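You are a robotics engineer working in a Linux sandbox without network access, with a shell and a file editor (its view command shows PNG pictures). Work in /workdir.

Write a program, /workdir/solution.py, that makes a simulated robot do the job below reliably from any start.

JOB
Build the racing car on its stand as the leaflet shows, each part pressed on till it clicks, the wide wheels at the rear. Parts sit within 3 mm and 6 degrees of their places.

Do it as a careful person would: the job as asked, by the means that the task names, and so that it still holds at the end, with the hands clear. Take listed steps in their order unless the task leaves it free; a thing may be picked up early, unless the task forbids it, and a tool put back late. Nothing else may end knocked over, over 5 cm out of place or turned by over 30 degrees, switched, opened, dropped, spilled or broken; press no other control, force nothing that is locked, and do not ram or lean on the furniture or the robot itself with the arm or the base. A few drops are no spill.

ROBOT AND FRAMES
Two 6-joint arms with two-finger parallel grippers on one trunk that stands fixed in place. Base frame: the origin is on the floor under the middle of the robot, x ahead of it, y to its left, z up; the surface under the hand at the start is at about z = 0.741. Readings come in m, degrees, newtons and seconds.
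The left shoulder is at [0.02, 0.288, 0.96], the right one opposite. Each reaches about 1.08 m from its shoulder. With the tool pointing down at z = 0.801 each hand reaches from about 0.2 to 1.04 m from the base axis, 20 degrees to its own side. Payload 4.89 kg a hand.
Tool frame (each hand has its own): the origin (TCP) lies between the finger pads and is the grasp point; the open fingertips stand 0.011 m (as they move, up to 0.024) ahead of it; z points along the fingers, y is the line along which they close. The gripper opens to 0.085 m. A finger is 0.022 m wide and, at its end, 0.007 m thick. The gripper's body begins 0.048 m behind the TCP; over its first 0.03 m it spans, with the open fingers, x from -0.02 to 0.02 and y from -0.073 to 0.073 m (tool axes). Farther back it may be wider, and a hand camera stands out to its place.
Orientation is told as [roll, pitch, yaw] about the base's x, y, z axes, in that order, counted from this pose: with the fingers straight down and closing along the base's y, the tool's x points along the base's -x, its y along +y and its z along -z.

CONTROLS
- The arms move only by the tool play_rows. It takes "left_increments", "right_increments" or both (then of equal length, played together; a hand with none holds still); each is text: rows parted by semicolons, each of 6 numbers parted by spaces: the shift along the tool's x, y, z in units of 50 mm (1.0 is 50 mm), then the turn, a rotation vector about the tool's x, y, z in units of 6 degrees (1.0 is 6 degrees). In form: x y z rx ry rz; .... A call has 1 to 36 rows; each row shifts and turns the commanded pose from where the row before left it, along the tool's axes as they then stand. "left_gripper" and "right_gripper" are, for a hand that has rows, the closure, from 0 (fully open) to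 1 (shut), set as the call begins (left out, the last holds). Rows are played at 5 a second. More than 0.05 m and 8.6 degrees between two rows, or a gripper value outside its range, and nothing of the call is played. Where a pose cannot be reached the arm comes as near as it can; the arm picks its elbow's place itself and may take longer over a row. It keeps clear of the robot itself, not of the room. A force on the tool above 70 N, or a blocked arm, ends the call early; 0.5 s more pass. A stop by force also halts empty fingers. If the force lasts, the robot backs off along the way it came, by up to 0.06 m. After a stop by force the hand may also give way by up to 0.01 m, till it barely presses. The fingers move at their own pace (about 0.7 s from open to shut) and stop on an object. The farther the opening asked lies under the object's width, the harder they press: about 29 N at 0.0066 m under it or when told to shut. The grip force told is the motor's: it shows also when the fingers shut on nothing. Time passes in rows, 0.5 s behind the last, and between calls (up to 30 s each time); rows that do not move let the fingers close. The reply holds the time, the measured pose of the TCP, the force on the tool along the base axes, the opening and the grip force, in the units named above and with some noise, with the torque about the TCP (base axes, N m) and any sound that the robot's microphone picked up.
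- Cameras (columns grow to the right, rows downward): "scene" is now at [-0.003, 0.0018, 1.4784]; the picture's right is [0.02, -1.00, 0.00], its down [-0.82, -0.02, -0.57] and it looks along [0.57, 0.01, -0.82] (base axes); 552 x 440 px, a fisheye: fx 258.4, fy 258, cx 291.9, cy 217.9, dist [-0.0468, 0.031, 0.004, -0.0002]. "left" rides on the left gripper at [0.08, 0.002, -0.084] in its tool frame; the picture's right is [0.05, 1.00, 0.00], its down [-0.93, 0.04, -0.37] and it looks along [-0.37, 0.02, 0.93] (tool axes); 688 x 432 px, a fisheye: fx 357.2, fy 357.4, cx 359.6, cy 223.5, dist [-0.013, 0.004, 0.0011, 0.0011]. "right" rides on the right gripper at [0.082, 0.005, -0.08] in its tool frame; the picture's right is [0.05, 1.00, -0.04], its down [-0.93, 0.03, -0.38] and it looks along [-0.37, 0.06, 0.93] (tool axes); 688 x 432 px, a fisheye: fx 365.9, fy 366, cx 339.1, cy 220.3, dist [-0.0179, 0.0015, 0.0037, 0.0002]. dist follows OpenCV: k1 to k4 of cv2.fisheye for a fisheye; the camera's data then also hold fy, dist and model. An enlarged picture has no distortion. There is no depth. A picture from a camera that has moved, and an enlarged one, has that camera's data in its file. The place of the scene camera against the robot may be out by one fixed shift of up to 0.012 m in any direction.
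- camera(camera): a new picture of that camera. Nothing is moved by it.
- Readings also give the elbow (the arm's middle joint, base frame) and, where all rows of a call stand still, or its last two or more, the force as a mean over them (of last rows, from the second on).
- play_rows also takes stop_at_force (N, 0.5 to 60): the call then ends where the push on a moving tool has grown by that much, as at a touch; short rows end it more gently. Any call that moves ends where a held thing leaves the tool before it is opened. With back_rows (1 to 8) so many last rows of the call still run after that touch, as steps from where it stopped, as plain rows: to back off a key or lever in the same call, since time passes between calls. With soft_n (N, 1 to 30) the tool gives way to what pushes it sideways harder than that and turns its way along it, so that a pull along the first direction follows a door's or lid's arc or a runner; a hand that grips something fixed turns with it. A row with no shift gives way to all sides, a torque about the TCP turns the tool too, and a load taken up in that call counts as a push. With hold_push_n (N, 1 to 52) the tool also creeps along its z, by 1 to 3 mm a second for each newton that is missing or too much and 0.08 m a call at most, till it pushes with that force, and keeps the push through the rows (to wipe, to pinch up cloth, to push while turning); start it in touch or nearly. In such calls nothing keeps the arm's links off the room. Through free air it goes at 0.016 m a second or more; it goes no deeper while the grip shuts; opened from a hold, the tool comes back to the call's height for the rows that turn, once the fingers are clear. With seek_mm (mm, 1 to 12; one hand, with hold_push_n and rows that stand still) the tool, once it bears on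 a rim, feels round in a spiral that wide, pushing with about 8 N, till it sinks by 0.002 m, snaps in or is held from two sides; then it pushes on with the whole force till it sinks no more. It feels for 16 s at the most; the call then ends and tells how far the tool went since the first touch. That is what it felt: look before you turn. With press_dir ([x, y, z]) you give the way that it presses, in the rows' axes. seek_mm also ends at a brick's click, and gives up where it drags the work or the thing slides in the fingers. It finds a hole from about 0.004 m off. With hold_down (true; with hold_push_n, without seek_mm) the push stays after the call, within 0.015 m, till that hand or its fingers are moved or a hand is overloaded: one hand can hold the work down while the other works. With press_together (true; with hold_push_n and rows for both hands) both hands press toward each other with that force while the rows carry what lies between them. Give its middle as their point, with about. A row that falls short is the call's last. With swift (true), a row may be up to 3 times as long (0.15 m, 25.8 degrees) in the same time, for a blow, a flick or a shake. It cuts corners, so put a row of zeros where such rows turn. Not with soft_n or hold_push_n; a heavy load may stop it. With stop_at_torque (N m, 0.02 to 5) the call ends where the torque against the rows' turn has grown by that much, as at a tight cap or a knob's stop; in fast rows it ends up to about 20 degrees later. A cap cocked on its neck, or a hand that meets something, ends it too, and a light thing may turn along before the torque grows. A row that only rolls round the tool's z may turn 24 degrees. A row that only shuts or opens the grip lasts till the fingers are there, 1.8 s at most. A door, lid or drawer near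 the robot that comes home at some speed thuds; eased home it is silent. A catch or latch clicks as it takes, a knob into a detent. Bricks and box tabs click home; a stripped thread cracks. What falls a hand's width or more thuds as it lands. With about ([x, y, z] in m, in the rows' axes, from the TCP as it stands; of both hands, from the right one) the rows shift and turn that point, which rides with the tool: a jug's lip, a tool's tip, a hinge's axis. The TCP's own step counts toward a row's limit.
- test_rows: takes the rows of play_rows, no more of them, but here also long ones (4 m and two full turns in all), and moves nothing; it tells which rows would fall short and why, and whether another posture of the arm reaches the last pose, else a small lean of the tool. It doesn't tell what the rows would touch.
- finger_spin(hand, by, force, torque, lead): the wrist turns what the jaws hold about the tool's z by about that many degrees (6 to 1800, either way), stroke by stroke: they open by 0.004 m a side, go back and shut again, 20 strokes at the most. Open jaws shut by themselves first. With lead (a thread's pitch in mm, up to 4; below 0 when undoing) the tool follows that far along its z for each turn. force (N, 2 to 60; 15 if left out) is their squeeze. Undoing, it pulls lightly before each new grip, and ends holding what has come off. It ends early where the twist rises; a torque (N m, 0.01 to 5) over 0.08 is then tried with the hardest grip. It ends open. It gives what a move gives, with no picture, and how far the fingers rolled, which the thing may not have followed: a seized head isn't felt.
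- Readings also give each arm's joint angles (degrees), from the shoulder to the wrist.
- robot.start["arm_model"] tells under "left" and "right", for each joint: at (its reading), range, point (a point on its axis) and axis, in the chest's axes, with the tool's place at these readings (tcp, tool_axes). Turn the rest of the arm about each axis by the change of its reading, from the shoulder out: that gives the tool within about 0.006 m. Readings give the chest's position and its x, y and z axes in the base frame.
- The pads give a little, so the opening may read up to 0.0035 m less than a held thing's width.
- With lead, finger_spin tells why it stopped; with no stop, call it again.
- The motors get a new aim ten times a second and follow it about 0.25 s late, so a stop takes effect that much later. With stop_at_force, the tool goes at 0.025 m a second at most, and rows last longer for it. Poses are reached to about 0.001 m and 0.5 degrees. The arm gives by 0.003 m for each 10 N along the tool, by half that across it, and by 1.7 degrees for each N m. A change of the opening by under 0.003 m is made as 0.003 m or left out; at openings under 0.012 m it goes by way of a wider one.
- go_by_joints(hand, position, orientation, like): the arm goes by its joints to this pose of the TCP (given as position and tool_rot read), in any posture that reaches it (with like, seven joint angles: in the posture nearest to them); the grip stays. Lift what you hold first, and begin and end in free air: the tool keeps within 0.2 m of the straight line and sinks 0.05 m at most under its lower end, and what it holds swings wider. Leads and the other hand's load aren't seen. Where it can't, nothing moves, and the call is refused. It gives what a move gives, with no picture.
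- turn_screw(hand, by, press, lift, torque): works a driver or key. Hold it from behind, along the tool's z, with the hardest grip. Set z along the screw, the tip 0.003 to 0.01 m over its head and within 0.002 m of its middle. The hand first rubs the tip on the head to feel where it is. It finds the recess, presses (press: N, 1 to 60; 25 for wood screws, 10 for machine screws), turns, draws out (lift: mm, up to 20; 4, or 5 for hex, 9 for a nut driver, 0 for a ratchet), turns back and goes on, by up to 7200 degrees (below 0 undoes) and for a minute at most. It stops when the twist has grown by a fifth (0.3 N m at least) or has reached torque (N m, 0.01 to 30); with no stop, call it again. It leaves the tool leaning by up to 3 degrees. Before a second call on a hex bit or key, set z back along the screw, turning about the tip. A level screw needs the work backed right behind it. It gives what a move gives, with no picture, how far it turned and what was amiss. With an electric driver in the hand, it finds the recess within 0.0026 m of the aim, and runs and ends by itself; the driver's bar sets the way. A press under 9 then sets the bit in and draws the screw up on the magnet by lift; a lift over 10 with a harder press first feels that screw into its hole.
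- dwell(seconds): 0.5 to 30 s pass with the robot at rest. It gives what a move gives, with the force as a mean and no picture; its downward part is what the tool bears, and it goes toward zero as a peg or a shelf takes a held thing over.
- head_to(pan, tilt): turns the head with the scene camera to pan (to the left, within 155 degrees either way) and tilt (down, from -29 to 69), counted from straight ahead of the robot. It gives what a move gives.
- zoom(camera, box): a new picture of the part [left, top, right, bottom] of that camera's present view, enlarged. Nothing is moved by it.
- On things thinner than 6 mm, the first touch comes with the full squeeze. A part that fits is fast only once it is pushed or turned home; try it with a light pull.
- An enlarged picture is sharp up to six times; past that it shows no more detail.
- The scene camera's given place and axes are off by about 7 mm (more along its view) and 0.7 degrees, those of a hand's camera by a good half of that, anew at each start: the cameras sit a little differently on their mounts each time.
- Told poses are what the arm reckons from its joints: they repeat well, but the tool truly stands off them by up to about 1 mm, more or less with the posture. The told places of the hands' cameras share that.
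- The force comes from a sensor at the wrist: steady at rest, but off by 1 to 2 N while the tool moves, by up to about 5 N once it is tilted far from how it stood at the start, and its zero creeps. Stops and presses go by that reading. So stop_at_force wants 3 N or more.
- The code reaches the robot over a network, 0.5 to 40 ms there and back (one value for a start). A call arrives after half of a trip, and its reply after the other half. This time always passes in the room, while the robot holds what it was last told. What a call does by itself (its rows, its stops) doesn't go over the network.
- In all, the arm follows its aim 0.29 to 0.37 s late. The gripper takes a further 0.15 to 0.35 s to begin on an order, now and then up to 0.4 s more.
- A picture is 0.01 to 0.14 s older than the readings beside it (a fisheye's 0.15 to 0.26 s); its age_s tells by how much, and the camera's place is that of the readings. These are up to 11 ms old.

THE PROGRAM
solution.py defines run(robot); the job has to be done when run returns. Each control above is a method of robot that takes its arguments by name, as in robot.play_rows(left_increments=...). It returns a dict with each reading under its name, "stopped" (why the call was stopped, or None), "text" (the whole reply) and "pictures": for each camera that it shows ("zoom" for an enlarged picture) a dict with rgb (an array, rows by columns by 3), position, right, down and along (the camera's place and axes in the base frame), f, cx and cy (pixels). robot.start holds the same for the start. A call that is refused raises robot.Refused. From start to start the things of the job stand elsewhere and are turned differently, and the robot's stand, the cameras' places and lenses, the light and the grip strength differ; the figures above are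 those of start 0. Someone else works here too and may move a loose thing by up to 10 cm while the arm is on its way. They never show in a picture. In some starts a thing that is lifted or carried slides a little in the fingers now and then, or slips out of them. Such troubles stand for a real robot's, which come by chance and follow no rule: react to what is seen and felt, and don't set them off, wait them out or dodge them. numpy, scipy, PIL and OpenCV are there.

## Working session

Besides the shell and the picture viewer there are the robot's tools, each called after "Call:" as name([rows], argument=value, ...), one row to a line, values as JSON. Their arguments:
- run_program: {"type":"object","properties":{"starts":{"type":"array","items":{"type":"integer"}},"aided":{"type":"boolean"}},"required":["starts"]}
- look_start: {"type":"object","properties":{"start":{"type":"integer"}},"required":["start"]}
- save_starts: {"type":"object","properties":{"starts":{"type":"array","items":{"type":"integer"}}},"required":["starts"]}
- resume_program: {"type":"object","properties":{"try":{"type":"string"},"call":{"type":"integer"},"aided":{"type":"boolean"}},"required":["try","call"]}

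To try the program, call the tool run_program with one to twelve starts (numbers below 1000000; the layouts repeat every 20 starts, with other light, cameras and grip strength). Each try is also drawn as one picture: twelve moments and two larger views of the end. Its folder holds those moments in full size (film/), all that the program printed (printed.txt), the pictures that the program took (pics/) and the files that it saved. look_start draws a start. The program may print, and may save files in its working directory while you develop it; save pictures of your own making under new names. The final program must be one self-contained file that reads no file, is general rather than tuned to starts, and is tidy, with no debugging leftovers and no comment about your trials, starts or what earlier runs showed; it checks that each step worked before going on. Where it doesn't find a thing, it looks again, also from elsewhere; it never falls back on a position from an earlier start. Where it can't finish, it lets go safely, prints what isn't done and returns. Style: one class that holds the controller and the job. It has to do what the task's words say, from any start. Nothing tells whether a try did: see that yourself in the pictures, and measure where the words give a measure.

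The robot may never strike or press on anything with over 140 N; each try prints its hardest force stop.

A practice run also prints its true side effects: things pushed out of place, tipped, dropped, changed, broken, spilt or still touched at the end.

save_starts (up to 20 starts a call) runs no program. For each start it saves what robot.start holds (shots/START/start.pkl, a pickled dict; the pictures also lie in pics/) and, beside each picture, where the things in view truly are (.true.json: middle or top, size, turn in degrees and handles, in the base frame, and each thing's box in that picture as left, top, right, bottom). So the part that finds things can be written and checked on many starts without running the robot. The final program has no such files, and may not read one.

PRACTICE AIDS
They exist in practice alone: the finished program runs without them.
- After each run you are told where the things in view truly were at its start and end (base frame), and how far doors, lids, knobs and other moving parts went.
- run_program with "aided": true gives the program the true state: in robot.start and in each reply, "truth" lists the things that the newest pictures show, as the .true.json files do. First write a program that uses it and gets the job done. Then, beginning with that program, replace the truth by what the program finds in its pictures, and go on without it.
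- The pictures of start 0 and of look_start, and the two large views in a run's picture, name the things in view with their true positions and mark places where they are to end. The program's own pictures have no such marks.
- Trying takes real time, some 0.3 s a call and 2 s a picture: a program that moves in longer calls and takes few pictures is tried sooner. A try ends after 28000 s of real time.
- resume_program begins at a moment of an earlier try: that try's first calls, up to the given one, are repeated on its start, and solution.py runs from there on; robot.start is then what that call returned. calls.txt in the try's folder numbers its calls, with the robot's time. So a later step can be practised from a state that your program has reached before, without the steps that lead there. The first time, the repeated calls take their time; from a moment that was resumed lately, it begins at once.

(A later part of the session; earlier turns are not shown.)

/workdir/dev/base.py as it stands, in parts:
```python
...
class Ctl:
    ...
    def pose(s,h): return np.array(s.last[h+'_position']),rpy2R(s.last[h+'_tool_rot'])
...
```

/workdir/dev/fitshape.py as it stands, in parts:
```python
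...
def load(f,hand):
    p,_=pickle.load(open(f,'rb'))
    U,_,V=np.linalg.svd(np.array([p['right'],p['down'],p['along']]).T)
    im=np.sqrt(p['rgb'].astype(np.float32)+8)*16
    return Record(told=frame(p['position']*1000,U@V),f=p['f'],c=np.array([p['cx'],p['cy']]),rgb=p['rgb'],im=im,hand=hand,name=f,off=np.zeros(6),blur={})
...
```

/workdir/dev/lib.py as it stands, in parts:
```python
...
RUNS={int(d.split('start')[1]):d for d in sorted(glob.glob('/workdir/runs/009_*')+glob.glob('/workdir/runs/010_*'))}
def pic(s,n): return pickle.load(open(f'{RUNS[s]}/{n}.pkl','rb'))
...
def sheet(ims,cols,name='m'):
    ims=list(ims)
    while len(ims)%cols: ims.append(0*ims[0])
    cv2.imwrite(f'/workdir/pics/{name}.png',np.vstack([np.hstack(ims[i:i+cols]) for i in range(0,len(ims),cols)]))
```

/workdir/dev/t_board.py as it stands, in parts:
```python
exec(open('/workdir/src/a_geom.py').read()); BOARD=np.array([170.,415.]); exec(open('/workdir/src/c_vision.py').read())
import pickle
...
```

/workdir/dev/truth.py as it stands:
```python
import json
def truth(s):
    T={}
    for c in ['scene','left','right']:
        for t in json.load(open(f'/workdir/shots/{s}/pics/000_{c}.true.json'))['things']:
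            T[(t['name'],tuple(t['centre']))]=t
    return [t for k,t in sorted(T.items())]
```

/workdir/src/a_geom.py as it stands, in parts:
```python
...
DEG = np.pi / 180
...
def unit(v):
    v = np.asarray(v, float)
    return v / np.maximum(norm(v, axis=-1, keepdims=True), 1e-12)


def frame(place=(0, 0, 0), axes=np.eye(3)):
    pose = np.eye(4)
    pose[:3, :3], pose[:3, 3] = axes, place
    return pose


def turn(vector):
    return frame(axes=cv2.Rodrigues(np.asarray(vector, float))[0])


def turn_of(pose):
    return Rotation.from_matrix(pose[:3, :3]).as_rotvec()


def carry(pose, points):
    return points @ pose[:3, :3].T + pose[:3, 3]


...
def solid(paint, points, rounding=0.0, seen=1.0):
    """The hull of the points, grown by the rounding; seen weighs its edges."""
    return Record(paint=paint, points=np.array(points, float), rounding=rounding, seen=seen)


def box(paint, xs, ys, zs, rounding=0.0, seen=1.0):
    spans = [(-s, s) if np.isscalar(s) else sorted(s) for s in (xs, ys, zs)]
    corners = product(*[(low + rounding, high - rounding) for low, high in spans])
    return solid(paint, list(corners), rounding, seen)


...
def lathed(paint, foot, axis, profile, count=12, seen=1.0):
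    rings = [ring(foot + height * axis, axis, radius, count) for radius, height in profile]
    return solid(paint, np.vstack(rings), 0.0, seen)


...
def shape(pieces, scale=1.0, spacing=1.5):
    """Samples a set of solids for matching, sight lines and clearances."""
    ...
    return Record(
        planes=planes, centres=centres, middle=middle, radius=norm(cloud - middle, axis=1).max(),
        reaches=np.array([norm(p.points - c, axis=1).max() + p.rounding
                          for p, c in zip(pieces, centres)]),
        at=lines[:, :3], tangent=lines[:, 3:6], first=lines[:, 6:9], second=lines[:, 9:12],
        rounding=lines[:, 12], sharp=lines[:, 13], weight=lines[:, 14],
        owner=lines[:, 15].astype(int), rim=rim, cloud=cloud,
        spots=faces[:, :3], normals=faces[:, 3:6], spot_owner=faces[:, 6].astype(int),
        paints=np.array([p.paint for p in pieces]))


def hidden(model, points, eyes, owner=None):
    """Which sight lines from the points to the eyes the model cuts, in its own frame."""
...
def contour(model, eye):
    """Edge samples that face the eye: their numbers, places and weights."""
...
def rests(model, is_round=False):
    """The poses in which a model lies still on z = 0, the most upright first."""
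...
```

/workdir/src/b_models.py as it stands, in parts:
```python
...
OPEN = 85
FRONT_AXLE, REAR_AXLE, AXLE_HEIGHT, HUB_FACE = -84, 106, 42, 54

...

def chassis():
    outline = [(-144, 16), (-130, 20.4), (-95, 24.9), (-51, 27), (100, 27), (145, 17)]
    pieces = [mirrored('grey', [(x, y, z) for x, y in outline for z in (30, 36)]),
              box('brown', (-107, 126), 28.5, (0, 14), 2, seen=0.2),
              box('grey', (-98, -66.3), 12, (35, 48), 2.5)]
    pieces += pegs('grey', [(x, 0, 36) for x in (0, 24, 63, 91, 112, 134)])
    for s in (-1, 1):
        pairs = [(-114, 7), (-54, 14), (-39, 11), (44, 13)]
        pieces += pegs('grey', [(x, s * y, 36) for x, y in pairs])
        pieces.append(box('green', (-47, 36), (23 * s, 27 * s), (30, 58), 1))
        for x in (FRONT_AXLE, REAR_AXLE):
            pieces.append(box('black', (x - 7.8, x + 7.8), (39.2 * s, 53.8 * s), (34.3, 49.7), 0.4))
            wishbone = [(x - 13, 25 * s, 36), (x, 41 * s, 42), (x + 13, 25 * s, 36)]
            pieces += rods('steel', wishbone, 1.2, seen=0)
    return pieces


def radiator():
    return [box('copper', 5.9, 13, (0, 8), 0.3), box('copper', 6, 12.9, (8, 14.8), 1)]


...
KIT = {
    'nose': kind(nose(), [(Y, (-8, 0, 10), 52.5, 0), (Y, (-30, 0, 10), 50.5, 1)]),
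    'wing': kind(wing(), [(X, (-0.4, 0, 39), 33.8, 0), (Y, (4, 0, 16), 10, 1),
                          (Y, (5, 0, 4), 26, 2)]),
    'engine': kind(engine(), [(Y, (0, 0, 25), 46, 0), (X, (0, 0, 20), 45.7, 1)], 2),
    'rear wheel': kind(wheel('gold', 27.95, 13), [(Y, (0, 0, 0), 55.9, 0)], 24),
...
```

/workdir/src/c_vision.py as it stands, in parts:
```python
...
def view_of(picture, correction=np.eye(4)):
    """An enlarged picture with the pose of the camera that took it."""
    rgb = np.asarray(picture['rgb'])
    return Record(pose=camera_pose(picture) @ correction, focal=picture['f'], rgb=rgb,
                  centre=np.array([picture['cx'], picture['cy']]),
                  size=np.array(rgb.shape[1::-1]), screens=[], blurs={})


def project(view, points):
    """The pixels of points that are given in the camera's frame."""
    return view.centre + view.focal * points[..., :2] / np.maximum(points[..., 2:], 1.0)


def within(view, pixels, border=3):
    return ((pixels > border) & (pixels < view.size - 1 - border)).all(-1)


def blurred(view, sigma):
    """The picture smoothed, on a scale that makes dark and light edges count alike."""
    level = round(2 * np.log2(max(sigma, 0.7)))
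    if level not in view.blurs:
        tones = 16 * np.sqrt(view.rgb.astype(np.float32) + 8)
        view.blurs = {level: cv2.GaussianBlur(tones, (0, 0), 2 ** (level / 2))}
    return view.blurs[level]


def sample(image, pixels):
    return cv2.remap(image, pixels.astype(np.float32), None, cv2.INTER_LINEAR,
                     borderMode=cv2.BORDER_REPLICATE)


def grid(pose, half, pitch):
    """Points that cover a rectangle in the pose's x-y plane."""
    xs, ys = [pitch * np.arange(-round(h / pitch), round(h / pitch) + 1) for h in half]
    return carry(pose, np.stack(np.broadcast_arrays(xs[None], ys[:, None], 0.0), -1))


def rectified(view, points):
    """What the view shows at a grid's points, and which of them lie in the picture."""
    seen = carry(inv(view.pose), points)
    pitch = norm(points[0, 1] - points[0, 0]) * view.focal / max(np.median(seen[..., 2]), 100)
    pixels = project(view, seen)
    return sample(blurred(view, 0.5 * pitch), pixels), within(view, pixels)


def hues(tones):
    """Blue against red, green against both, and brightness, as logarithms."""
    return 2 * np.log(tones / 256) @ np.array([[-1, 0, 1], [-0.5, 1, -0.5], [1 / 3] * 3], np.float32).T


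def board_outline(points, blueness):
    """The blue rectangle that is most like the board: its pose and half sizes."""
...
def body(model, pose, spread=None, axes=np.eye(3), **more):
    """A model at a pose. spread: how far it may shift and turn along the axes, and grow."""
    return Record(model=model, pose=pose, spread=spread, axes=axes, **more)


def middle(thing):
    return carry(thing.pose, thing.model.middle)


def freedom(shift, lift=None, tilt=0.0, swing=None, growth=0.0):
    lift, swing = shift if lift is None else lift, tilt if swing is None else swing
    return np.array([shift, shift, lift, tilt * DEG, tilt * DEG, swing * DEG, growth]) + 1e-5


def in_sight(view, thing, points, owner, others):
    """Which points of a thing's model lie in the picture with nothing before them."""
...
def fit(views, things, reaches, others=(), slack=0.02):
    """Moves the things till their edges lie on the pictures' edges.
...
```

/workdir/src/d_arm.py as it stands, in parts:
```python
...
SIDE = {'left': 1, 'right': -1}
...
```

```bash
cd /workdir; cat > dev/t_col.py <<'EOF'
from lib import *
CAL=pickle.load(open('cal.pkl','rb')); TRUE=pickle.load(open('true.pkl','rb'))
ALL={}
for s in RUNS:
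    k,L=TRUE[s]; B=[body(shape(chassis() if n=='chassis' else KIT[n].pieces,k),p,name=n) for n,p in L]
    t=[t for t in truth(s%20)+truth(s%20+20) if 'project' in t['name']][0]; z=[b for b in B if b.name=='chassis'][0].pose[2,3]
    P=frame(np.r_[np.array(t['centre'][:2])*1000,z])@turn(Z*(t['yaw']+90)*DEG); g=grid(P,(260,520),4); l=grid(np.eye(4),(260,520),4)
    for h in SIDE:
        V=[view_of(pic(s,f'tile_{h[0]}{k}{a}')[0],CAL[s,h]) for k in range(4) for a in 'ab']; S={}; per=[]
        for v in V:
            im,ok=rectified(v,g); H=hues(im); bm=H[ok&(abs(l[...,0])<150)&(abs(l[...,1])<380)]; ref=np.median(bm,0); per.append(ref)
            S.setdefault('board',[]).append(bm[::9]-ref); S.setdefault('table',[]).append(H[ok&((l[...,0]<-190)|(abs(l[...,1])>440))][::9]-ref)
            for b in B:
                m=b.model; eye=carry(inv(b.pose),v.pose[:3,3]); r=np.flatnonzero((unit(eye-m.spots)*m.normals).sum(1)>.3)
                r=r[in_sight(v,b,m.spots[r],m.spot_owner[r],B)]
                if len(r)<5: continue
                c=hues(sample(blurred(v,1.4),project(v,carry(inv(v.pose)@b.pose,m.spots[r]))[None]))[0]-ref
                for p in set(m.paints): S.setdefault(p+('H' if b.name=='hoop' else ''),[]).append(c[m.paints[m.spot_owner[r]]==p])
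        S={p:np.vstack(x) for p,x in S.items()}
        print(s,h[0],'board',np.median(per,0),np.std(per,0),'grey',np.median(S['grey'],0),'table',np.median(S['table'],0),'black',np.median(S['black'],0))
        ALL[s,h]=S
pickle.dump(ALL,open('col.pkl','wb'))
col=dict(board=(255,160,60),table=(120,200,230),grey=(150,150,150),black=(0,0,0),green=(0,160,0),yellow=(0,230,230),red=(0,0,255),tan=(30,80,160),copper=(200,0,200),gold=(0,130,130),slate=(120,0,0),steelH=(220,220,0))
ims=[]
for mode in (0,1):
  for ax in ((0,1),(0,2)):
    im=np.full((450,700,3),255,np.uint8); pts=[]
    for S in ALL.values():
        ref=np.median(S['grey'],0)*[1,1,0]*mode
        for p,c in col.items():
            if len(S.get(p,[]))>20: pts+=[(x-ref,c) for x in S[p][np.random.randint(len(S[p]),size=50)]]
    for i in np.random.permutation(len(pts)):
        x,c=pts[i]; cv2.circle(im,(int(550-mode*100+x[0]*180),int((225 if ax[1]==1 else 150)-x[ax[1]]*(220 if ax[1]==1 else 130))),2,c,-1)
    ims.append(im)
sheet(ims,2)
for p in col:
    M=np.array([np.median(S[p],0)-np.median(S['grey'],0)*[1,1,0] for S in ALL.values() if len(S.get(p,[]))>100]); W=np.array([1.48*np.median(abs(S[p]-np.median(S[p],0)),0) for S in ALL.values() if len(S.get(p,[]))>100])
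    print(p,M.mean(0),M.std(0),W.mean(0))
EOF
cd dev; time python3 t_col.py
```

```text
0 l board [ 0.28 -0.01 -0.7 ] [0.   0.   0.08] grey [-0.4  -0.03 -0.11] table [-0.91  0.07  0.17] black [-0.38 -0.04 -1.09]
0 r board [ 0.32  0.01 -0.69] [0.01 0.   0.06] grey [-0.39 -0.04  0.07] table [-0.98  0.09  0.02] black [-0.37 -0.03 -1.26]
21 l board [ 0.17  0.01 -0.58] [0.01 0.   0.04] grey [-0.33 -0.02 -0.12] table [-0.65  0.03  0.02] black [-0.3  -0.02 -1.15]
21 r board [ 0.18  0.01 -0.66] [0.01 0.   0.09] grey [-0.3  -0.02  0.09] table [-0.7   0.04 -0.11] black [-0.29 -0.02 -1.18]
22 l board [ 0.27  0.03 -0.69] [0.01 0.   0.11] grey [-0.37  0.01 -0.15] table [-0.82  0.08  0.14] black [-0.37 -0.01 -1.06]
22 r board [ 0.33  0.05 -0.74] [0.01 0.   0.05] grey [-0.36  0.    0.09] table [-0.89  0.09 -0.03] black [-0.36 -0.01 -1.25]
24 l board [ 0.22 -0.06 -0.55] [0.01 0.   0.07] grey [-0.33  0.01 -0.17] table [-0.72 -0.02  0.16] black [-0.31 -0.   -1.19]
24 r board [ 0.17 -0.06 -0.47] [0.01 0.   0.07] grey [-0.32  0.    0.06] table [-0.77 -0.02  0.  ] black [-0.31  0.   -1.15]
25 l board [ 0.29  0.1  -0.66] [0.01 0.   0.11] grey [-0.35 -0.05 -0.11] table [-0.54 -0.09  0.23] black [-0.32 -0.07 -1.09]
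25 r board [ 0.21  0.1  -0.71] [0.02 0.   0.05] grey [-0.35 -0.06  0.14] table [-0.59 -0.1   0.05] black [-0.35 -0.07 -1.15]
27 l board [ 0.45 -0.01 -0.48] [0.   0.   0.07] grey [-0.36 -0.01 -0.1 ] table [-0.67  0.04 -0.1 ] black [-0.34 -0.02 -1.2 ]
27 r board [ 0.49 -0.01 -0.49] [0.01 0.   0.08] grey [-0.35 -0.01  0.03] table [-0.72  0.05 -0.26] black [-0.34 -0.02 -1.22]
29 l board [ 0.2   0.02 -0.72] [0.01 0.   0.06] grey [-0.37 -0.04 -0.14] table [-0.66 -0.04  0.15] black [-0.32 -0.04 -1.18]
29 r board [ 0.12  0.01 -0.78] [0.01 0.   0.05] grey [-0.35 -0.04  0.07] table [-0.69 -0.04  0.03] black [-0.34 -0.04 -1.27]
30 l board [ 0.27  0.07 -0.51] [0.01 0.   0.09] grey [-0.38 -0.05 -0.15] table [-0.83  0.02 -0.13] black [-0.36 -0.06 -1.03]
30 r board [ 0.22  0.06 -0.59] [0.01 0.   0.03] grey [-0.37 -0.05  0.08] table [-0.89  0.02 -0.3 ] black [-0.36 -0.06 -1.3 ]
31 l board [ 0.31  0.07 -0.42] [0.01 0.   0.06] grey [-0.36  0.01 -0.11] table [-0.59 -0.03 -0.11] black [-0.32 -0.   -1.17]
31 r board [ 0.24  0.07 -0.44] [0.01 0.   0.08] grey [-0.33  0.01  0.06] table [-0.62 -0.03 -0.26] black [-0.34 -0.   -1.24]
board [0.35 0.02 0.  ] [0.03 0.02 0.  ] [0.02 0.01 0.1 ]
table [-0.38  0.03 -0.02] [0.11 0.05 0.15] [0.04 0.01 0.07]
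grey [ 0.    0.   -0.03] [0.   0.   0.11] [0.02 0.01 0.17]
black [ 0.02 -0.01 -1.18] [0.02 0.01 0.07] [0.06 0.01 0.35]
green [ 0.39  0.41 -0.86] [0.09 0.09 0.09] [0.22 0.17 0.25]
yellow [-1.19  0.45 -0.24] [0.27 0.1  0.14] [0.22 0.09 0.16]
red [-1.04 -0.49 -0.64] [0.16 0.18 0.07] [0.18 0.06 0.1 ]
tan [-0.84 -0.02 -0.71] [0.07 0.08 0.19] [0.1  0.02 0.3 ]
copper [-0.86  0.03 -0.64] [0.13 0.06 0.07] [0.22 0.05 0.27]
gold [-1.24  0.36 -0.88] [0.23 0.08 0.07] [0.53 0.12 0.26]
slate [ 0.07 -0.01 -0.64] [0.07 0.   0.12] [0.06 0.01 0.24]
steelH [ 0.34  0.01 -0.36] [0.04 0.02 0.06] [0.07 0.01 0.15]
real	0m6.556s
user	0m6.407s
sys	0m0.140s
```

View /workdir/pics/m.png

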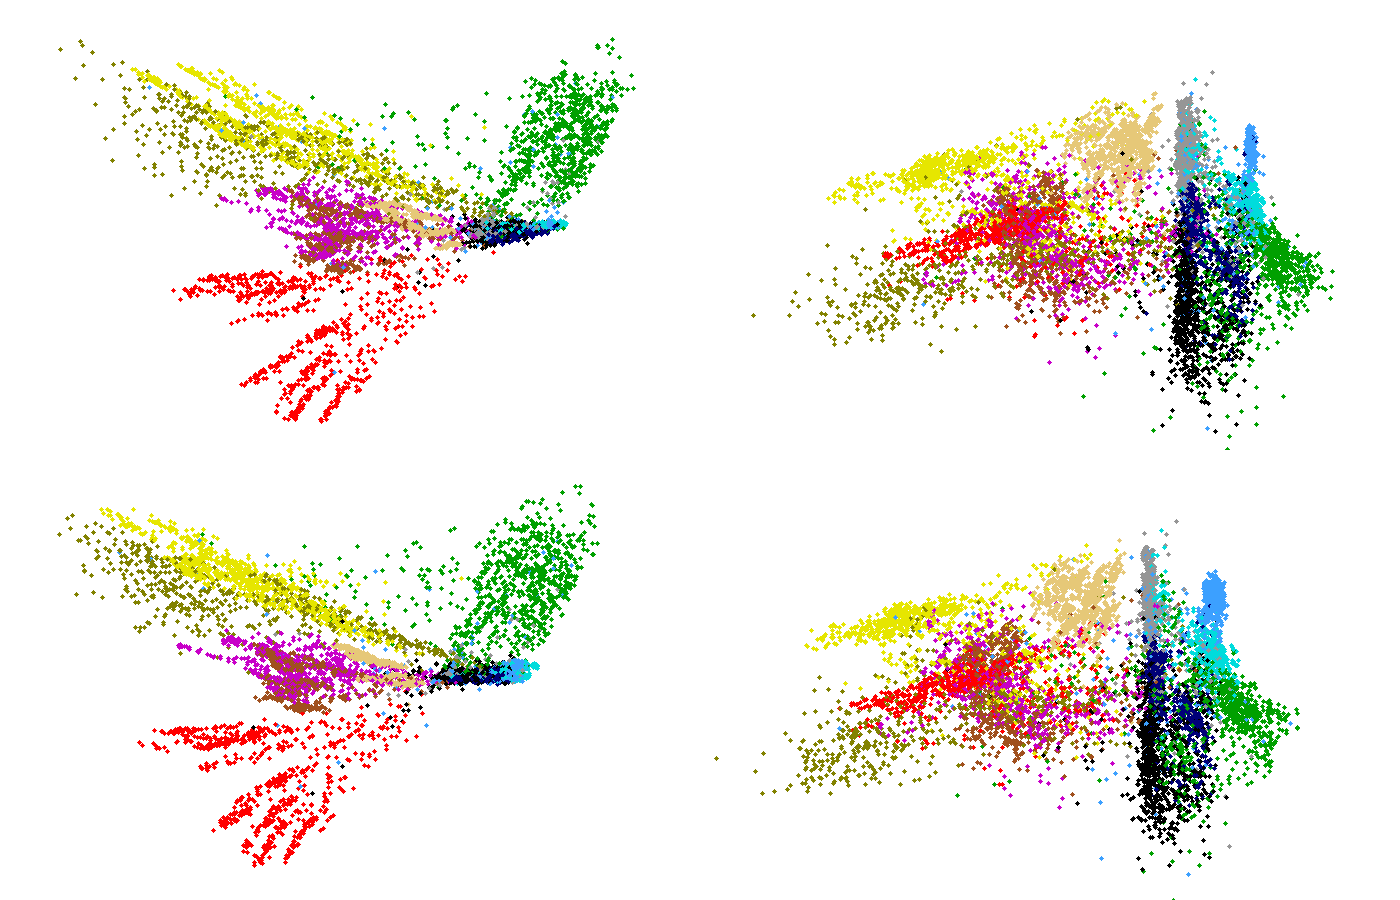

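```bash
cd /workdir; python3 - <<'EOF'
s=open('src/b_models.py').read()
s=s.replace('''def chassis():''','''def holes(places):
    return [lathed('black', np.array([x, y, 0]), Z, [(2.8, -0.1), (2.8, 0.2)], seen=2)
            for x, y in places]


def chassis():''')
s=s.replace('''    return [box('copper', 5.9, 13, (0, 8), 0.3), box('copper', 6, 12.9, (8, 14.8), 1)]''','''    return ([box('tan', 5.9, 13, (0, 8), 0.3), box('tan', 6, 12.9, (8, 14.8), 1)]
            + holes([(0, -7), (0, 7)]))''')
s=s.replace("box('brown', (-107","box('black', (-107")
s=s.replace('''FRONT_AXLE, REAR''','''PAINTS = {  # hues against the board's own, and how widely they scatter
    'grey': ([-0.34, -0.02, -0.1], [0.08, 0.04, 0.3]),
    'slate': ([-0.26, -0.03, -0.66], [0.11, 0.04, 0.28]),
    'black': ([-0.33, -0.03, -1.18], [0.11, 0.05, 0.38]),
    'steel': ([-0.08, -0.01, -0.33], [0.14, 0.03, 0.24]),
    'green': ([0.04, 0.39, -0.86], [0.22, 0.17, 0.28]),
    'yellow': ([-1.54, 0.43, -0.24], [0.35, 0.14, 0.25]),
    'gold': ([-1.5, 0.33, -0.85], [0.5, 0.14, 0.32]),
    'tan': ([-1.2, -0.02, -0.68], [0.24, 0.11, 0.33]),
    'red': ([-1.39, -0.51, -0.64], [0.3, 0.2, 0.25]),
}
FRONT_AXLE, REAR''',1)
open('src/b_models.py','w').write(s)
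s=open('src/a_geom.py').read()
s=s.replace("paints=np.array([p.paint for p in pieces]))","paints=[p.paint for p in pieces], sketches={})")
open('src/a_geom.py','w').write(s)
EOF
cat > src/c_vision2.py <<'EOF'


# ---------------------------------------------------------------- searching

DIRECTIONS = 8


def fitness(colours, mean, scatter):
    return -0.5 * (((colours - mean) / scatter) ** 2).sum(-1) - np.log(scatter).sum()


def paint_votes(colours, wood):
    """For each paint, how well the colours speak for it against the ground: -1 to 1."""
    ground = np.maximum(fitness(colours, [0, 0, -0.04], [0.03, 0.018, 0.15]),
                        fitness(colours, wood - [0, 0, 0.05], [0.07, 0.028, 0.17]))
    ground = np.maximum(ground, -0.5)
    return np.array([np.clip((fitness(colours, *paint) - ground) / 2, -1, 1)
                     for paint in PAINTS.values()])


def prepare(view, distance, blue, wood):
    """Gives a view its maps of votes for each edge direction and each paint."""
    view.shrink = shrink = max(1, round(1.5 * view.focal / distance))
    colours = hues(blurred(view, 0.45 * shrink)[::shrink, ::shrink])
    light = np.concatenate([[0.0]] + [
        (colours - ground)[norm((colours - ground)[..., :2], axis=2) < 0.05, 2]
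        for ground in (blue, wood)])
    view.blue, view.wood = blue + np.median(light) * Z, wood - blue
    image = blurred(view, 0.45 * shrink)
    dx, dy = [cv2.Sobel(image, cv2.CV_32F, k, 1 - k, scale=shrink / 8) for k in (1, 0)]
    xx, xy, yy = (dx * dx).sum(2), (dx * dy).sum(2), (dy * dy).sum(2)
    angle, strength = np.arctan2(2 * xy, xx - yy), (xx + yy) / (xx + yy + 150)
    spread = cv2.getStructuringElement(cv2.MORPH_ELLIPSE, (2 * shrink + 1,) * 2)
    lines = [cv2.dilate(strength * np.cos(angle - 2 * np.pi * k / DIRECTIONS).clip(0) ** 2, spread)
             for k in range(DIRECTIONS)]
    lines = np.array(lines)[:, ::shrink, ::shrink]
    votes = np.concatenate([1.3 * lines - 0.6 * lines.mean(0) - 0.3,
                            paint_votes(colours - view.blue, view.wood)])
    view.votes = np.pad(100 * votes[:, 1:-1, 1:-1], [(0, 0), (1, 1), (1, 1)]).astype(np.int8)


def silence(view, thing):
    """Takes the votes away from the part of a view that a known thing covers."""
    covered = np.zeros(view.votes.shape[1:], np.uint8)
    pixels = project(view, carry(inv(view.pose) @ thing.pose, thing.model.rim)) / view.shrink
    for owner in np.unique(thing.model.owner):
        outline = cv2.convexHull(pixels[thing.model.owner == owner].round().astype(np.int32))
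        cv2.fillConvexPoly(covered, outline, 1)
    view.votes[:, cv2.dilate(covered, np.ones((3, 3))) > 0] = 0


def facing(model, eye):
    return np.flatnonzero((unit(eye - model.spots) * model.normals).sum(1) > 0.25)


def paint_numbers(model, rows):
    return np.array([list(PAINTS).index(paint) for paint in model.paints])[model.spot_owner[rows]]


def sketch(model, eye, count=56):
    """Some edge points and some paint spots of a model, as seen from about that side."""
    key = tuple(np.round(5 * unit(eye - model.middle)).astype(int))
    if key not in model.sketches:
        def evenly(weight):
            marks = (np.arange(count) + 0.5) / count * weight.sum()
            return np.searchsorted(np.cumsum(weight), marks)

        eye = model.middle + 450 * unit(eye - model.middle)
        rows, points, weight = contour(model, eye)
        weight *= norm(np.cross(model.tangent[rows], unit(eye - points)), axis=1)
        lines = evenly(weight * ~hidden(model, points, eye, model.owner[rows]))
        spots = facing(model, eye)[::1 + len(model.spots) // 800]
        area = (unit(eye - model.spots[spots]) * model.normals[spots]).sum(1)
        spots = spots[evenly(area * ~hidden(model, model.spots[spots], eye, model.spot_owner[spots]))]
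        ends = points[lines] + model.tangent[rows[lines]]
        model.sketches[key] = (np.array([points[lines], model.spots[spots], ends]),
                               DIRECTIONS + paint_numbers(model, spots))
    return model.sketches[key]


def tally(view, model, poses, shifts):
    """The view's votes for a model at each of the poses, moved by each of the shifts."""
    relative = inv(view.pose) @ poses
    points, paints = map(np.array, zip(*[sketch(model, back[:3, 3]) for back in inv(relative)]))
    seen = np.einsum('tij,tknj->tkni', relative[:, :3, :3], points) + relative[:, None, None, :3, 3]
    pixels = project(view, seen) / view.shrink
    dx, dy = np.moveaxis(pixels[:, 2] - pixels[:, 0], -1, 0)
    lines = np.round(np.arctan2(dx, -dy) * DIRECTIONS / np.pi).astype(int) % DIRECTIONS
    moves = np.vstack([0 * Z, shifts]) + carry(poses[0], model.middle)
    moves = project(view, carry(inv(view.pose), moves)) / view.shrink
    moves = np.round(moves[1:] - moves[0]).astype(int)
    wide = abs(moves).max()
    votes = np.pad(view.votes, [(0, 0), (2 * wide,) * 2, (2 * wide,) * 2])
    windows = sliding_window_view(votes, (2 * wide + 1,) * 2, axis=(1, 2))
    corner = np.clip(np.round(pixels[:, :2]) + wide, 0, np.subtract(windows.shape[2:0:-1], 1))
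    picked = windows[np.stack([lines, paints], 1), *np.moveaxis(corner.astype(int), -1, 0)[::-1]]
    sums = picked.sum((1, 2), dtype=np.int16)
    return sums[:, wide + moves[:, 1], wide + moves[:, 0]] / (200.0 * lines.shape[1])


def likely_spots(views, model, points, allowed, count):
    """The grid points round which the views show most of the model's paints."""
    paints = DIRECTIONS + paint_numbers(model, slice(None))
    shares = np.bincount(paints) / len(paints)
    pitch = norm(points[0, 1] - points[0, 0])
    pixels = [project(view, carry(inv(view.pose), points)) for view in views]
    cover = np.maximum(sum(within(view, p) for view, p in zip(views, pixels)), 1)
    amount = 1.0 * allowed
    for paint in np.flatnonzero(shares > 0.12):
        votes = sum(sample(view.votes[paint].clip(0).astype(np.float32), p / view.shrink)
                    for view, p in zip(views, pixels)) / cover
        amount *= (0.5 + cv2.GaussianBlur(votes, (0, 0), 0.35 * model.radius / pitch)) ** 0.5
    spots = []
    while len(spots) < count and amount.max() > 0:
        spots.append(points.reshape(-1, 3)[amount.argmax()])
        amount[norm(points - spots[-1], axis=2) < 14 + 0.4 * model.radius] = 0
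    return spots


def paint_match(views, thing, others):
    """How well the colours on a thing's faces agree with its paints: -1 to 1."""
    model, votes = thing.model, [np.zeros(3)]
    for view in views:
        rows = facing(model, carry(inv(thing.pose), view.pose[:3, 3]))
        rows = rows[::1 + len(model.spots) // 1000]
        rows = rows[in_sight(view, thing, model.spots[rows], model.spot_owner[rows], others)]
        if len(rows):
            pixels = project(view, carry(inv(view.pose) @ thing.pose, model.spots[rows]))
            colours = hues(sample(blurred(view, 1), pixels[None])[0]) - view.blue
            votes.append(paint_votes(colours, view.wood)[paint_numbers(model, rows),
                                                         np.arange(len(rows))])
    return np.concatenate(votes).mean()


def showing(views, spot, radius=0):
    """The views that show something of a ball round the spot."""
    seen = [carry(inv(view.pose), spot) for view in views]
    return [view for view, point in zip(views, seen)
            if within(view, project(view, point), -radius * view.focal / norm(point))]


def guesses(views, model, lies, spot, count):
    """The best few poses of a model that lies about the spot, each with its votes."""
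    views = showing(views, spot, 0.5 * model.radius)
    turns = np.linspace(0, 2 * np.pi, 4 * round(max(6, model.radius / 3)), endpoint=False)
    poses = np.array([frame(spot) @ turn(angle * Z) @ lie for lie in lies for angle in turns])
    shifts = grid(np.eye(4), [14 + 0.25 * model.radius] * 2, 1.5).reshape(-1, 3)
    votes = sum((tally(view, model, poses, shifts) for view in views),
                np.zeros((len(poses), len(shifts))))
    best = votes.max(1).reshape(len(lies), -1)
    peaks = np.where((best >= np.roll(best, 1, 1)) & (best >= np.roll(best, -1, 1)), best, -9)
    return [(peaks.flat[k] / max(1, len(views)) ** 0.7, frame(shifts[votes[k].argmax()]) @ poses[k])
            for k in np.argsort(-peaks.ravel())[:count]]
EOF
sed -i 's/        view.blurs = {level: cv2.GaussianBlur(tones, (0, 0), 2 \*\* (level \/ 2))}/        view.blurs[level] = cv2.GaussianBlur(tones, (0, 0), 0.9 * 2 ** level)/; s/    level = round(2 \* np.log2(max(sigma, 0.7)))/    level = round(np.log2(max(sigma \/ 0.9, 1)))/' src/c_vision.py
cat > dev/t_search.py <<'EOF'
from lib import *
CAL=pickle.load(open('cal.pkl','rb')); TRUE=pickle.load(open('true.pkl','rb'))
for s in [int(a) for a in sys.argv[1:]] or RUNS:
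    t0=time.time(); k,L=TRUE[s]
    t=[t for t in truth(s%20)+truth(s%20+20) if 'project' in t['name']][0]; z=dict(L)['chassis'][2,3]; half=np.array(t['size'][1::-1])*500
    P=frame(np.r_[np.array(t['centre'][:2])*1000,z])@turn(Z*(t['yaw']+90)*DEG); g=grid(P@frame(Z*12),half+110,4); l=grid(np.eye(4),half+110,4); V=[]
    for h in SIDE:
        vs=[view_of(pic(s,f'tile_{h[0]}{k}{a}')[0],CAL[s,h]) for k in range(4) for a in 'ab']; R=[rectified(v,g) for v in vs]
        blue=np.median(np.vstack([hues(im)[ok&(abs(l[...,:2])<half-20).all(2)] for im,ok in R]),0); wood=np.median(np.vstack([hues(im)[ok&(abs(l[...,:2])>half+20).any(2)&(l[...,0]<half[0])] for im,ok in R]),0)
        for v in vs: prepare(v,470,blue,wood)
        V+=vs
    allowed=~((l[...,0]>half[0]+25)&(abs(l[...,1]+35)<225)); F=[]; out=[]
    for n in ['chassis']+[n for n in KIT for _ in range(1+('wheel' in n))]:
        m=shape(chassis() if n=='chassis' else KIT[n].pieces,k); lies=[frame(-m.middle*[1,1,0])] if n=='chassis' else rests(m,KIT[n].round); G=[]
        for sp in likely_spots(V,m,g,allowed,2 if n=='chassis' else 6):
            q=carry(inv(P),sp); sp=np.r_[sp[:2],z-12*np.clip((abs(q[:2])-half).max()/30+.5,0,1)]
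            G+=guesses(V,m,lies,sp,5)
        G.sort(key=lambda x:-x[0]); C=[]
        for vt,p in G[:3 if n=='chassis' else 12]:
            b=body(m,p,freedom(4,lift=3,tilt=4,swing=10),vote=vt); vs=showing(V,middle(b),m.radius*.5); fit(vs,[b],[3,2,1.2,.8],F,slack=.15); b.col=paint_match(vs,b,F); C.append(b)
            b.err=min((norm(middle(b)-carry(T,m.middle)),min(norm(turn_of(inv(T@w)@b.pose)) for w in (KIT[n].twins if n in KIT else [np.eye(4)]))/DEG) for nn,T in L if nn==n)
        b=max(C,key=lambda b:b.match+.3*b.col); F.append(b)
        for v in V: silence(v,b)
        w=max([c.match+.3*c.col for c in C if c.err[0]>15],default=0)
        out.append('%s#%d %.2f/%.2f(%.2f)%s'%(n[:4],[c is b for c in C].index(True),b.match,b.col,w,'' if b.err[0]<2.5 and b.err[1]<10 else ' ERR %.0f %.0f'%b.err))
    print(s,round(time.time()-t0),*out,flush=True)
EOF
cd dev; time python3 t_search.py
```

```text
0 23 chas#1 0.48/0.85(0.00) nose#0 0.82/0.74(0.00) wing#0 0.60/0.82(0.42) engi#3 0.53/0.32(0.00) rear#2 0.66/0.92(0.24) rear#0 0.29/0.54(0.46) ERR 316 175 fron#0 0.62/0.96(0.52) fron#0 0.23/0.99(0.52) ERR 312 81 dash#0 0.72/0.76(0.57) seat#2 0.58/0.95(0.00) inta#0 0.51/0.76(0.00) gear#5 0.42/0.99(0.47) radi#3 0.52/0.90(0.31) hoop#0 0.48/0.62(0.43)
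21 27 chas#0 0.41/0.87(0.24) nose#1 0.64/0.71(0.26) wing#2 0.54/0.71(0.33) engi#5 0.39/0.50(0.00) rear#0 0.20/0.22(0.27) ERR 367 179 rear#7 0.22/0.11(0.26) ERR 326 91 fron#1 0.28/0.94(0.56) ERR 209 14 fron#1 0.53/0.90(0.36) ERR 9 180 dash#5 0.64/0.87(0.56) seat#0 0.56/0.93(0.00) inta#0 0.55/0.85(0.00) gear#0 0.47/0.98(0.61) radi#2 0.50/0.92(0.13) ERR 0 180 hoop#3 0.20/0.95(0.48) ERR 429 94
22 25 chas#1 0.20/0.50(0.35) ERR 21 0 nose#2 0.46/0.75(0.36) wing#0 0.63/0.73(0.41) engi#3 0.41/0.48(0.29) rear#7 0.20/0.36(0.31) ERR 309 178 rear#0 0.21/0.18(0.27) ERR 209 89 fron#3 0.28/0.94(0.56) ERR 314 92 fron#1 0.28/0.97(0.57) ERR 209 86 dash#0 0.59/0.85(0.56) seat#0 0.50/0.95(0.00) inta#3 0.41/0.50(0.00) gear#0 0.43/1.00(0.50) radi#2 0.44/0.82(0.39) ERR 0 179 hoop#2 0.25/0.86(0.51) ERR 396 10
24 27 chas#1 0.14/0.39(0.26) ERR 235 11 nose#1 0.76/0.73(0.00) wing#1 0.57/0.52(0.00) engi#2 0.47/0.55(0.61) rear#0 0.50/0.97(0.35) rear#0 0.36/0.95(0.35) fron#0 0.17/0.68(0.37) ERR 377 162 fron#4 0.14/0.75(0.36) ERR 149 90 dash#5 0.28/0.94(0.56) ERR 86 114 seat#0 0.62/0.96(0.00) inta#2 0.40/0.72(0.00) gear#1 0.34/0.88(0.60) ERR 287 161 radi#0 0.60/0.72(0.49) ERR 0 180 hoop#7 0.23/0.98(0.53) ERR 289 58
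25 27 chas#0 0.35/0.82(0.35) nose#0 0.57/0.80(0.49) wing#1 0.63/0.80(0.31) engi#3 0.51/0.28(0.00) rear#4 0.21/-0.44(0.08) ERR 335 154 rear#1 0.70/0.98(0.17) fron#4 0.61/0.93(0.52) fron#1 0.42/0.92(0.55) ERR 9 178 dash#0 0.38/0.76(0.60) seat#5 0.52/0.95(0.00) inta#1 0.52/0.87(0.00) gear#0 0.53/0.95(0.00) radi#2 0.54/0.84(0.50) ERR 0 179 hoop#0 0.41/0.25(0.37)
27 26 chas#1 0.19/0.39(0.31) ERR 35 180 nose#0 0.60/0.77(0.40) wing#0 0.63/0.63(0.36) engi#5 0.49/0.58(0.55) rear#0 0.41/0.94(0.29) rear#2 0.16/0.45(0.29) ERR 211 156 fron#0 0.58/0.94(0.35) fron#6 0.18/0.59(0.36) ERR 300 64 dash#0 0.34/0.98(0.63) ERR 135 179 seat#0 0.55/0.96(0.00) inta#1 0.62/0.75(0.00) gear#9 0.36/0.77(0.59) ERR 193 165 radi#0 0.41/0.69(0.31) hoop#2 0.22/0.89(0.49) ERR 421 100
29 22 chas#0 0.38/0.84(0.00) nose#0 0.55/0.71(0.00) wing#0 0.63/0.89(0.45) engi#4 0.39/0.34(0.00) rear#1 0.61/0.95(0.25) rear#0 0.53/0.91(0.25) fron#2 0.62/0.98(0.36) fron#0 0.52/0.90(0.36) dash#5 0.65/0.82(0.57) seat#2 0.71/0.98(0.53) inta#0 0.58/0.89(0.00) gear#0 0.47/0.98(0.50) radi#2 0.55/0.76(0.53) hoop#9 0.27/0.69(0.48) ERR 507 13
30 24 chas#0 0.55/0.85(0.50) nose#0 0.66/0.84(0.36) wing#0 0.69/0.88(0.41) engi#2 0.51/0.44(0.57) rear#0 0.60/0.99(0.24) rear#4 0.19/0.15(0.24) ERR 298 144 fron#0 0.63/0.98(0.27) fron#0 0.56/0.98(0.27) dash#0 0.65/0.77(0.65) ERR 1 26 seat#2 0.31/0.97(0.00) ERR 3 170 inta#0 0.65/0.77(0.00) gear#7 0.33/0.92(0.61) ERR 303 132 radi#2 0.58/0.92(0.31) ERR 0 180 hoop#2 0.44/0.53(0.40)
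31 27 chas#2 0.19/0.61(0.37) ERR 24 179 nose#0 0.48/0.83(0.22) wing#0 0.47/0.63(0.35) engi#3 0.40/0.38(0.00) rear#4 0.44/0.98(0.37) rear#0 0.31/0.94(0.38) fron#2 0.56/0.99(0.46) fron#0 0.42/0.88(0.46) dash#1 0.32/0.98(0.61) ERR 655 88 seat#0 0.58/0.94(0.45) inta#0 0.48/0.27(0.00) gear#1 0.28/0.61(0.47) ERR 651 144 radi#2 0.54/0.84(0.45) ERR 0 180 hoop#0 0.46/0.73(0.43)
real	3m48.950s
user	3m27.475s
sys	0m20.368s
```

```bash
cd /workdir/dev; sed 's/^        G.sort(key/        if n in("chassis","rear wheel","hoop"):\n            im=np.median([np.where(ok[...,None],i,np.nan) for i,ok in [rectified(v,g) for v in V]][:1],0); im=np.nanmean([np.where(ok[...,None],i,np.nan) for i,ok in [rectified(v,g) for v in V]],0); im=cv2.resize(np.nan_to_num(im).astype(np.uint8)[...,::-1],None,fx=3,fy=3)\n            for i,sp in enumerate(likely_spots(V,m,g,allowed,6)): q=(carry(inv(P),sp)[:2]+half+110)*.75; cv2.putText(im,str(i),(int(q[0])-5,int(q[1])+5),0,.5,(0,0,255),2)\n            IM.append(im); sheet(IM,4)\n&/; s/^CAL=/IM=[]; CAL=/' t_search.py > t_tmp.py; python3 t_tmp.py 22 2>&1 | tail -1 | cut -c1-80
```

```text
22 25 chas#1 0.20/0.50(0.35) ERR 21 0 nose#2 0.46/0.75(0.36) wing#0 0.63/0.73(0.
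```

View /workdir/pics/m.png

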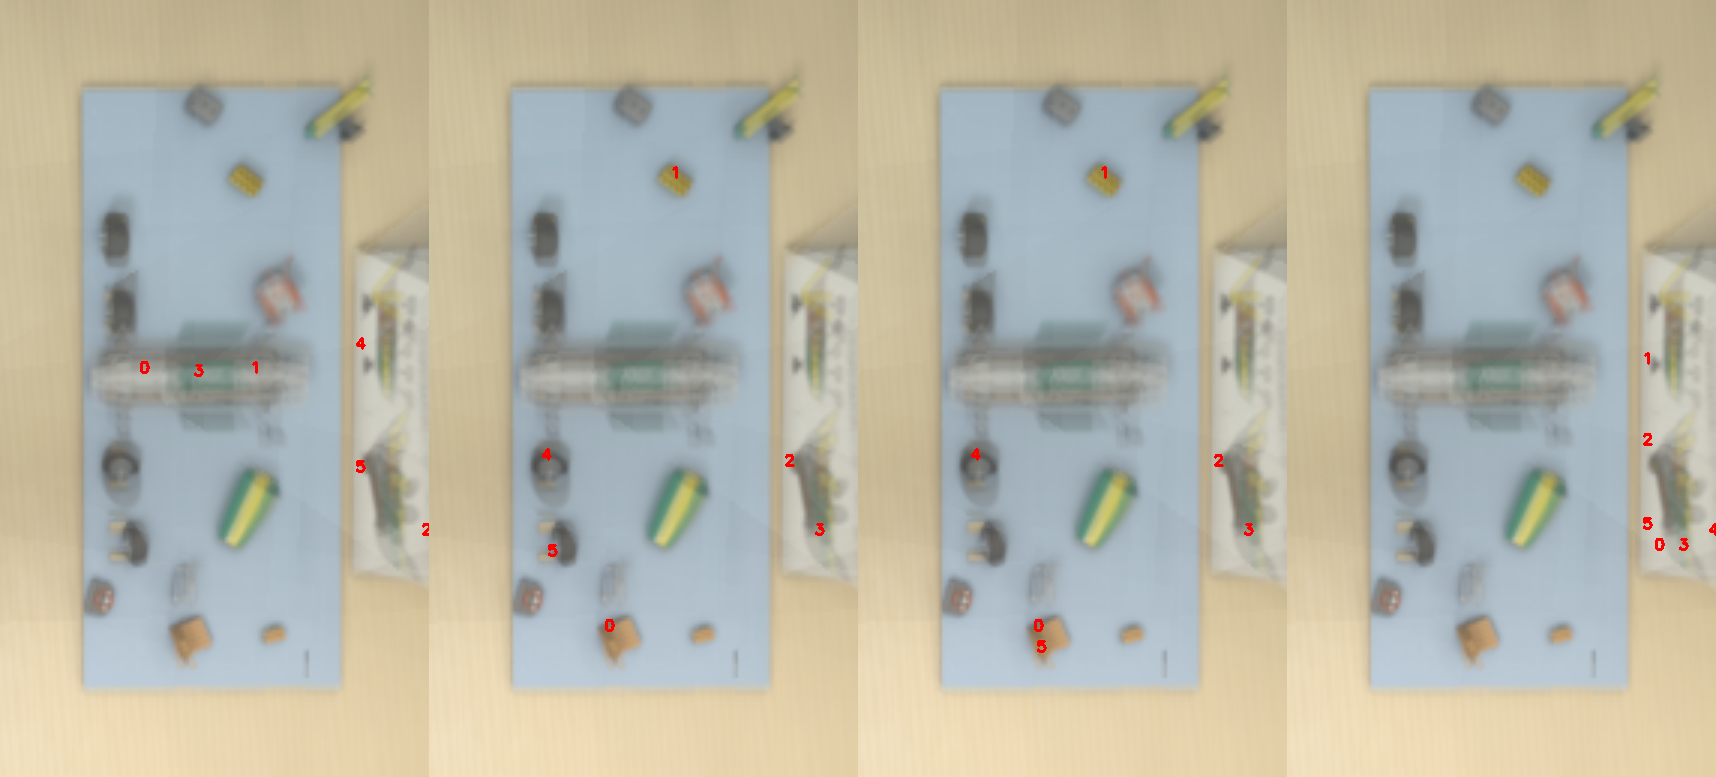

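```bash
cd /workdir; python3 - <<'EOF'
s=open('src/c_vision2.py').read()
a=s.index("    amount = 1.0 * allowed"); b=s.index("def paint_match")
s=s[:a]+'''    amount = sum(sample(np.tensordot(shares, view.votes[:len(shares)].clip(0), 1), p / view.shrink)
                 for view, p in zip(views, pixels)) / cover
    amount = cv2.GaussianBlur(amount, (0, 0), 0.35 * model.radius / pitch)
    spots, least = [], 0.15 * amount.max()
    while len(spots) < count and amount.max() > least:
        spots.append(points.reshape(-1, 3)[amount.argmax()])
        amount[norm(points - spots[-1], axis=2) < 14 + 0.4 * model.radius] = 0
    return spots


'''+s[b:]
s=s.replace("def likely_spots(views, model, points, allowed, count):","def likely_spots(views, model, points, count):")
s+='''

def mosaic(views, points, balanced=False):
    """The hues that each view shows at a grid's points, masked where it shows none."""
    layers = []
    for view in views:
        tones, seen = rectified(view, points)
        colours = hues(tones) - (view.blue if balanced else 0)
        layers.append(np.ma.array(colours, mask=np.repeat(~seen[..., None], 3, 2)))
    return np.ma.stack(layers)


def measured_board(views, rough):
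    """The board's outline at the height at which the views agree about it."""
    def layers(lift, pitch):
        points = grid(rough.pose @ frame(lift * Z), rough.half + 70, pitch)
        return points, mosaic(views, points, True)[..., 0].clip(-0.3, -0.1)

    lift = 0
    for steps in (np.arange(-70, 71, 10), np.arange(-6, 7, 2)):
        lift = min(lift + steps, key=lambda lift: layers(lift, 6)[1].var(0).mean())
    points, blueness = layers(lift, 2.5)
    return board_outline(points, blueness.mean(0).filled(-0.3))


def leaflet_behind(views, board):
    """The leaflet as a wedge, from the white of its foot behind the board."""
    strip = frame([board.half[0] + 60, 0, -BOARD_THICKNESS])
    local = grid(strip, (55, board.half[1]), 3)
    colours = np.ma.median(mosaic(views, carry(board.pose, local), True), 0).filled(0)
    wood = np.median([view.wood for view in views], 0)
    greyness = norm((colours - PAINTS['grey'][0])[..., :2], axis=2)
    paper = (greyness < np.minimum(0.15, norm((colours - wood)[..., :2], axis=2)))
    mask = cv2.morphologyEx((paper & (colours[..., 2] > -0.3)).astype(np.uint8), cv2.MORPH_OPEN,
                            np.ones((25, 1)))
    if not mask.any():
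        return []
    xs, ys, _ = local[mask > 0].T
    foot, ys = xs.min() - 3, ys[xs < xs.min() + 25]
    corners = [(foot + x, y, z - BOARD_THICKNESS) for y in (ys.min() - 10, ys.max() + 10)
               for x, z in [(0, 0), (0, 5), (160, 290), (200, 290), (200, 0)]]
    return [body(shape([solid('grey', corners)], spacing=6), board.pose)]
'''
open('src/c_vision2.py','w').write(s)
s=open('dev/t_search.py').read()
s=s.replace("likely_spots(V,m,g,allowed,2 if n=='chassis' else 6)","likely_spots(V,m,g,3 if n=='chassis' else 8)")
s=s.replace("allowed=~((l[...,0]>half[0]+25)&(abs(l[...,1]+35)<225)); F=[]; out=[]","""B=measured_board(V,Record(pose=frame([20,10,15])@P,half=half)); F=leaflet_behind(V,B); c=F[0].model.cloud; out=[six(inv(P)@B.pose)[[0,1,2,5]].round(1),(B.half-half).round(1),np.round([c[:,0].min()-half[0],c[:,1].min(),c[:,1].max()]),round(time.time()-t0)]
    for v in V: silence(v,F[0])""")
s=s.replace("        out.append(","        if b.err[0]>2.5 or b.err[1]>10 and n!='radiator' or b.match+.3*b.col<w+.08: out.append(")
open('dev/t_search.py','w').write(s)
EOF
cd dev; python3 t_search.py 0 21 22 24 25 > o1 & cd /workdir/dev; python3 t_search.py 27 29 30 31; wait; cat o1
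```

```text
27 32 [-5.4  0.7 17.   0. ] [-4.5 -3. ] [  -2. -337.  223.] 3 fron#4 0.38/0.94(0.34) ERR 9 180 dash#3 0.29/0.91(0.57) ERR 212 114
29 27 [-6.2  0.8 19.   0. ] [-4.  -3.8] [  -1. -424.  421.] 2 dash#10 0.29/0.93(0.57) ERR 568 143 gear#2 0.45/0.40(0.56) ERR 572 180
30 27 [-3.5 -0.2 13.   0. ] [-2.5 -1.7] [   1. -217.  388.] 2 dash#1 0.65/0.77(0.67) ERR 1 26 seat#8 0.10/0.68(0.31) ERR 481 109
31 28 [ 2.6 -0.5 21.  -0. ] [ 3.7 -2. ] [  10. -223.  226.] 2 dash#1 0.32/0.98(0.61) ERR 655 88 gear#11 0.43/0.96(0.50) ERR 9 180
0 29 [-4.5  0.1 13.   0. ] [-3.2 -3.2] [  -0. -427.  235.] 3
21 32 [-5.4 -1.1 23.  -0.4] [-3.5 -0.9] [  21. -223.  226.] 2 fron#6 0.53/0.91(0.36) ERR 9 180 dash#3 0.31/0.97(0.60) ERR 696 133 gear#11 0.34/0.60(0.52) ERR 693 92
22 30 [-2.3  0.1 17.  -0. ] [-3.3 -3.2] [  15. -184.  253.] 2
24 34 [-6.6  0.1 19.  -0.2] [-3.6 -1.5] [  -1. -271.  430.] 2 dash#1 0.26/0.94(0.54) ERR 464 179 gear#4 0.40/0.53(0.56) ERR 466 180
25 32 [-4.4 -0.2 15.   0.6] [-2.2 -0.8] [  16. -238.  199.] 2 fron#2 0.42/0.91(0.40) ERR 9 178 dash#2 0.38/0.76(0.60)
```

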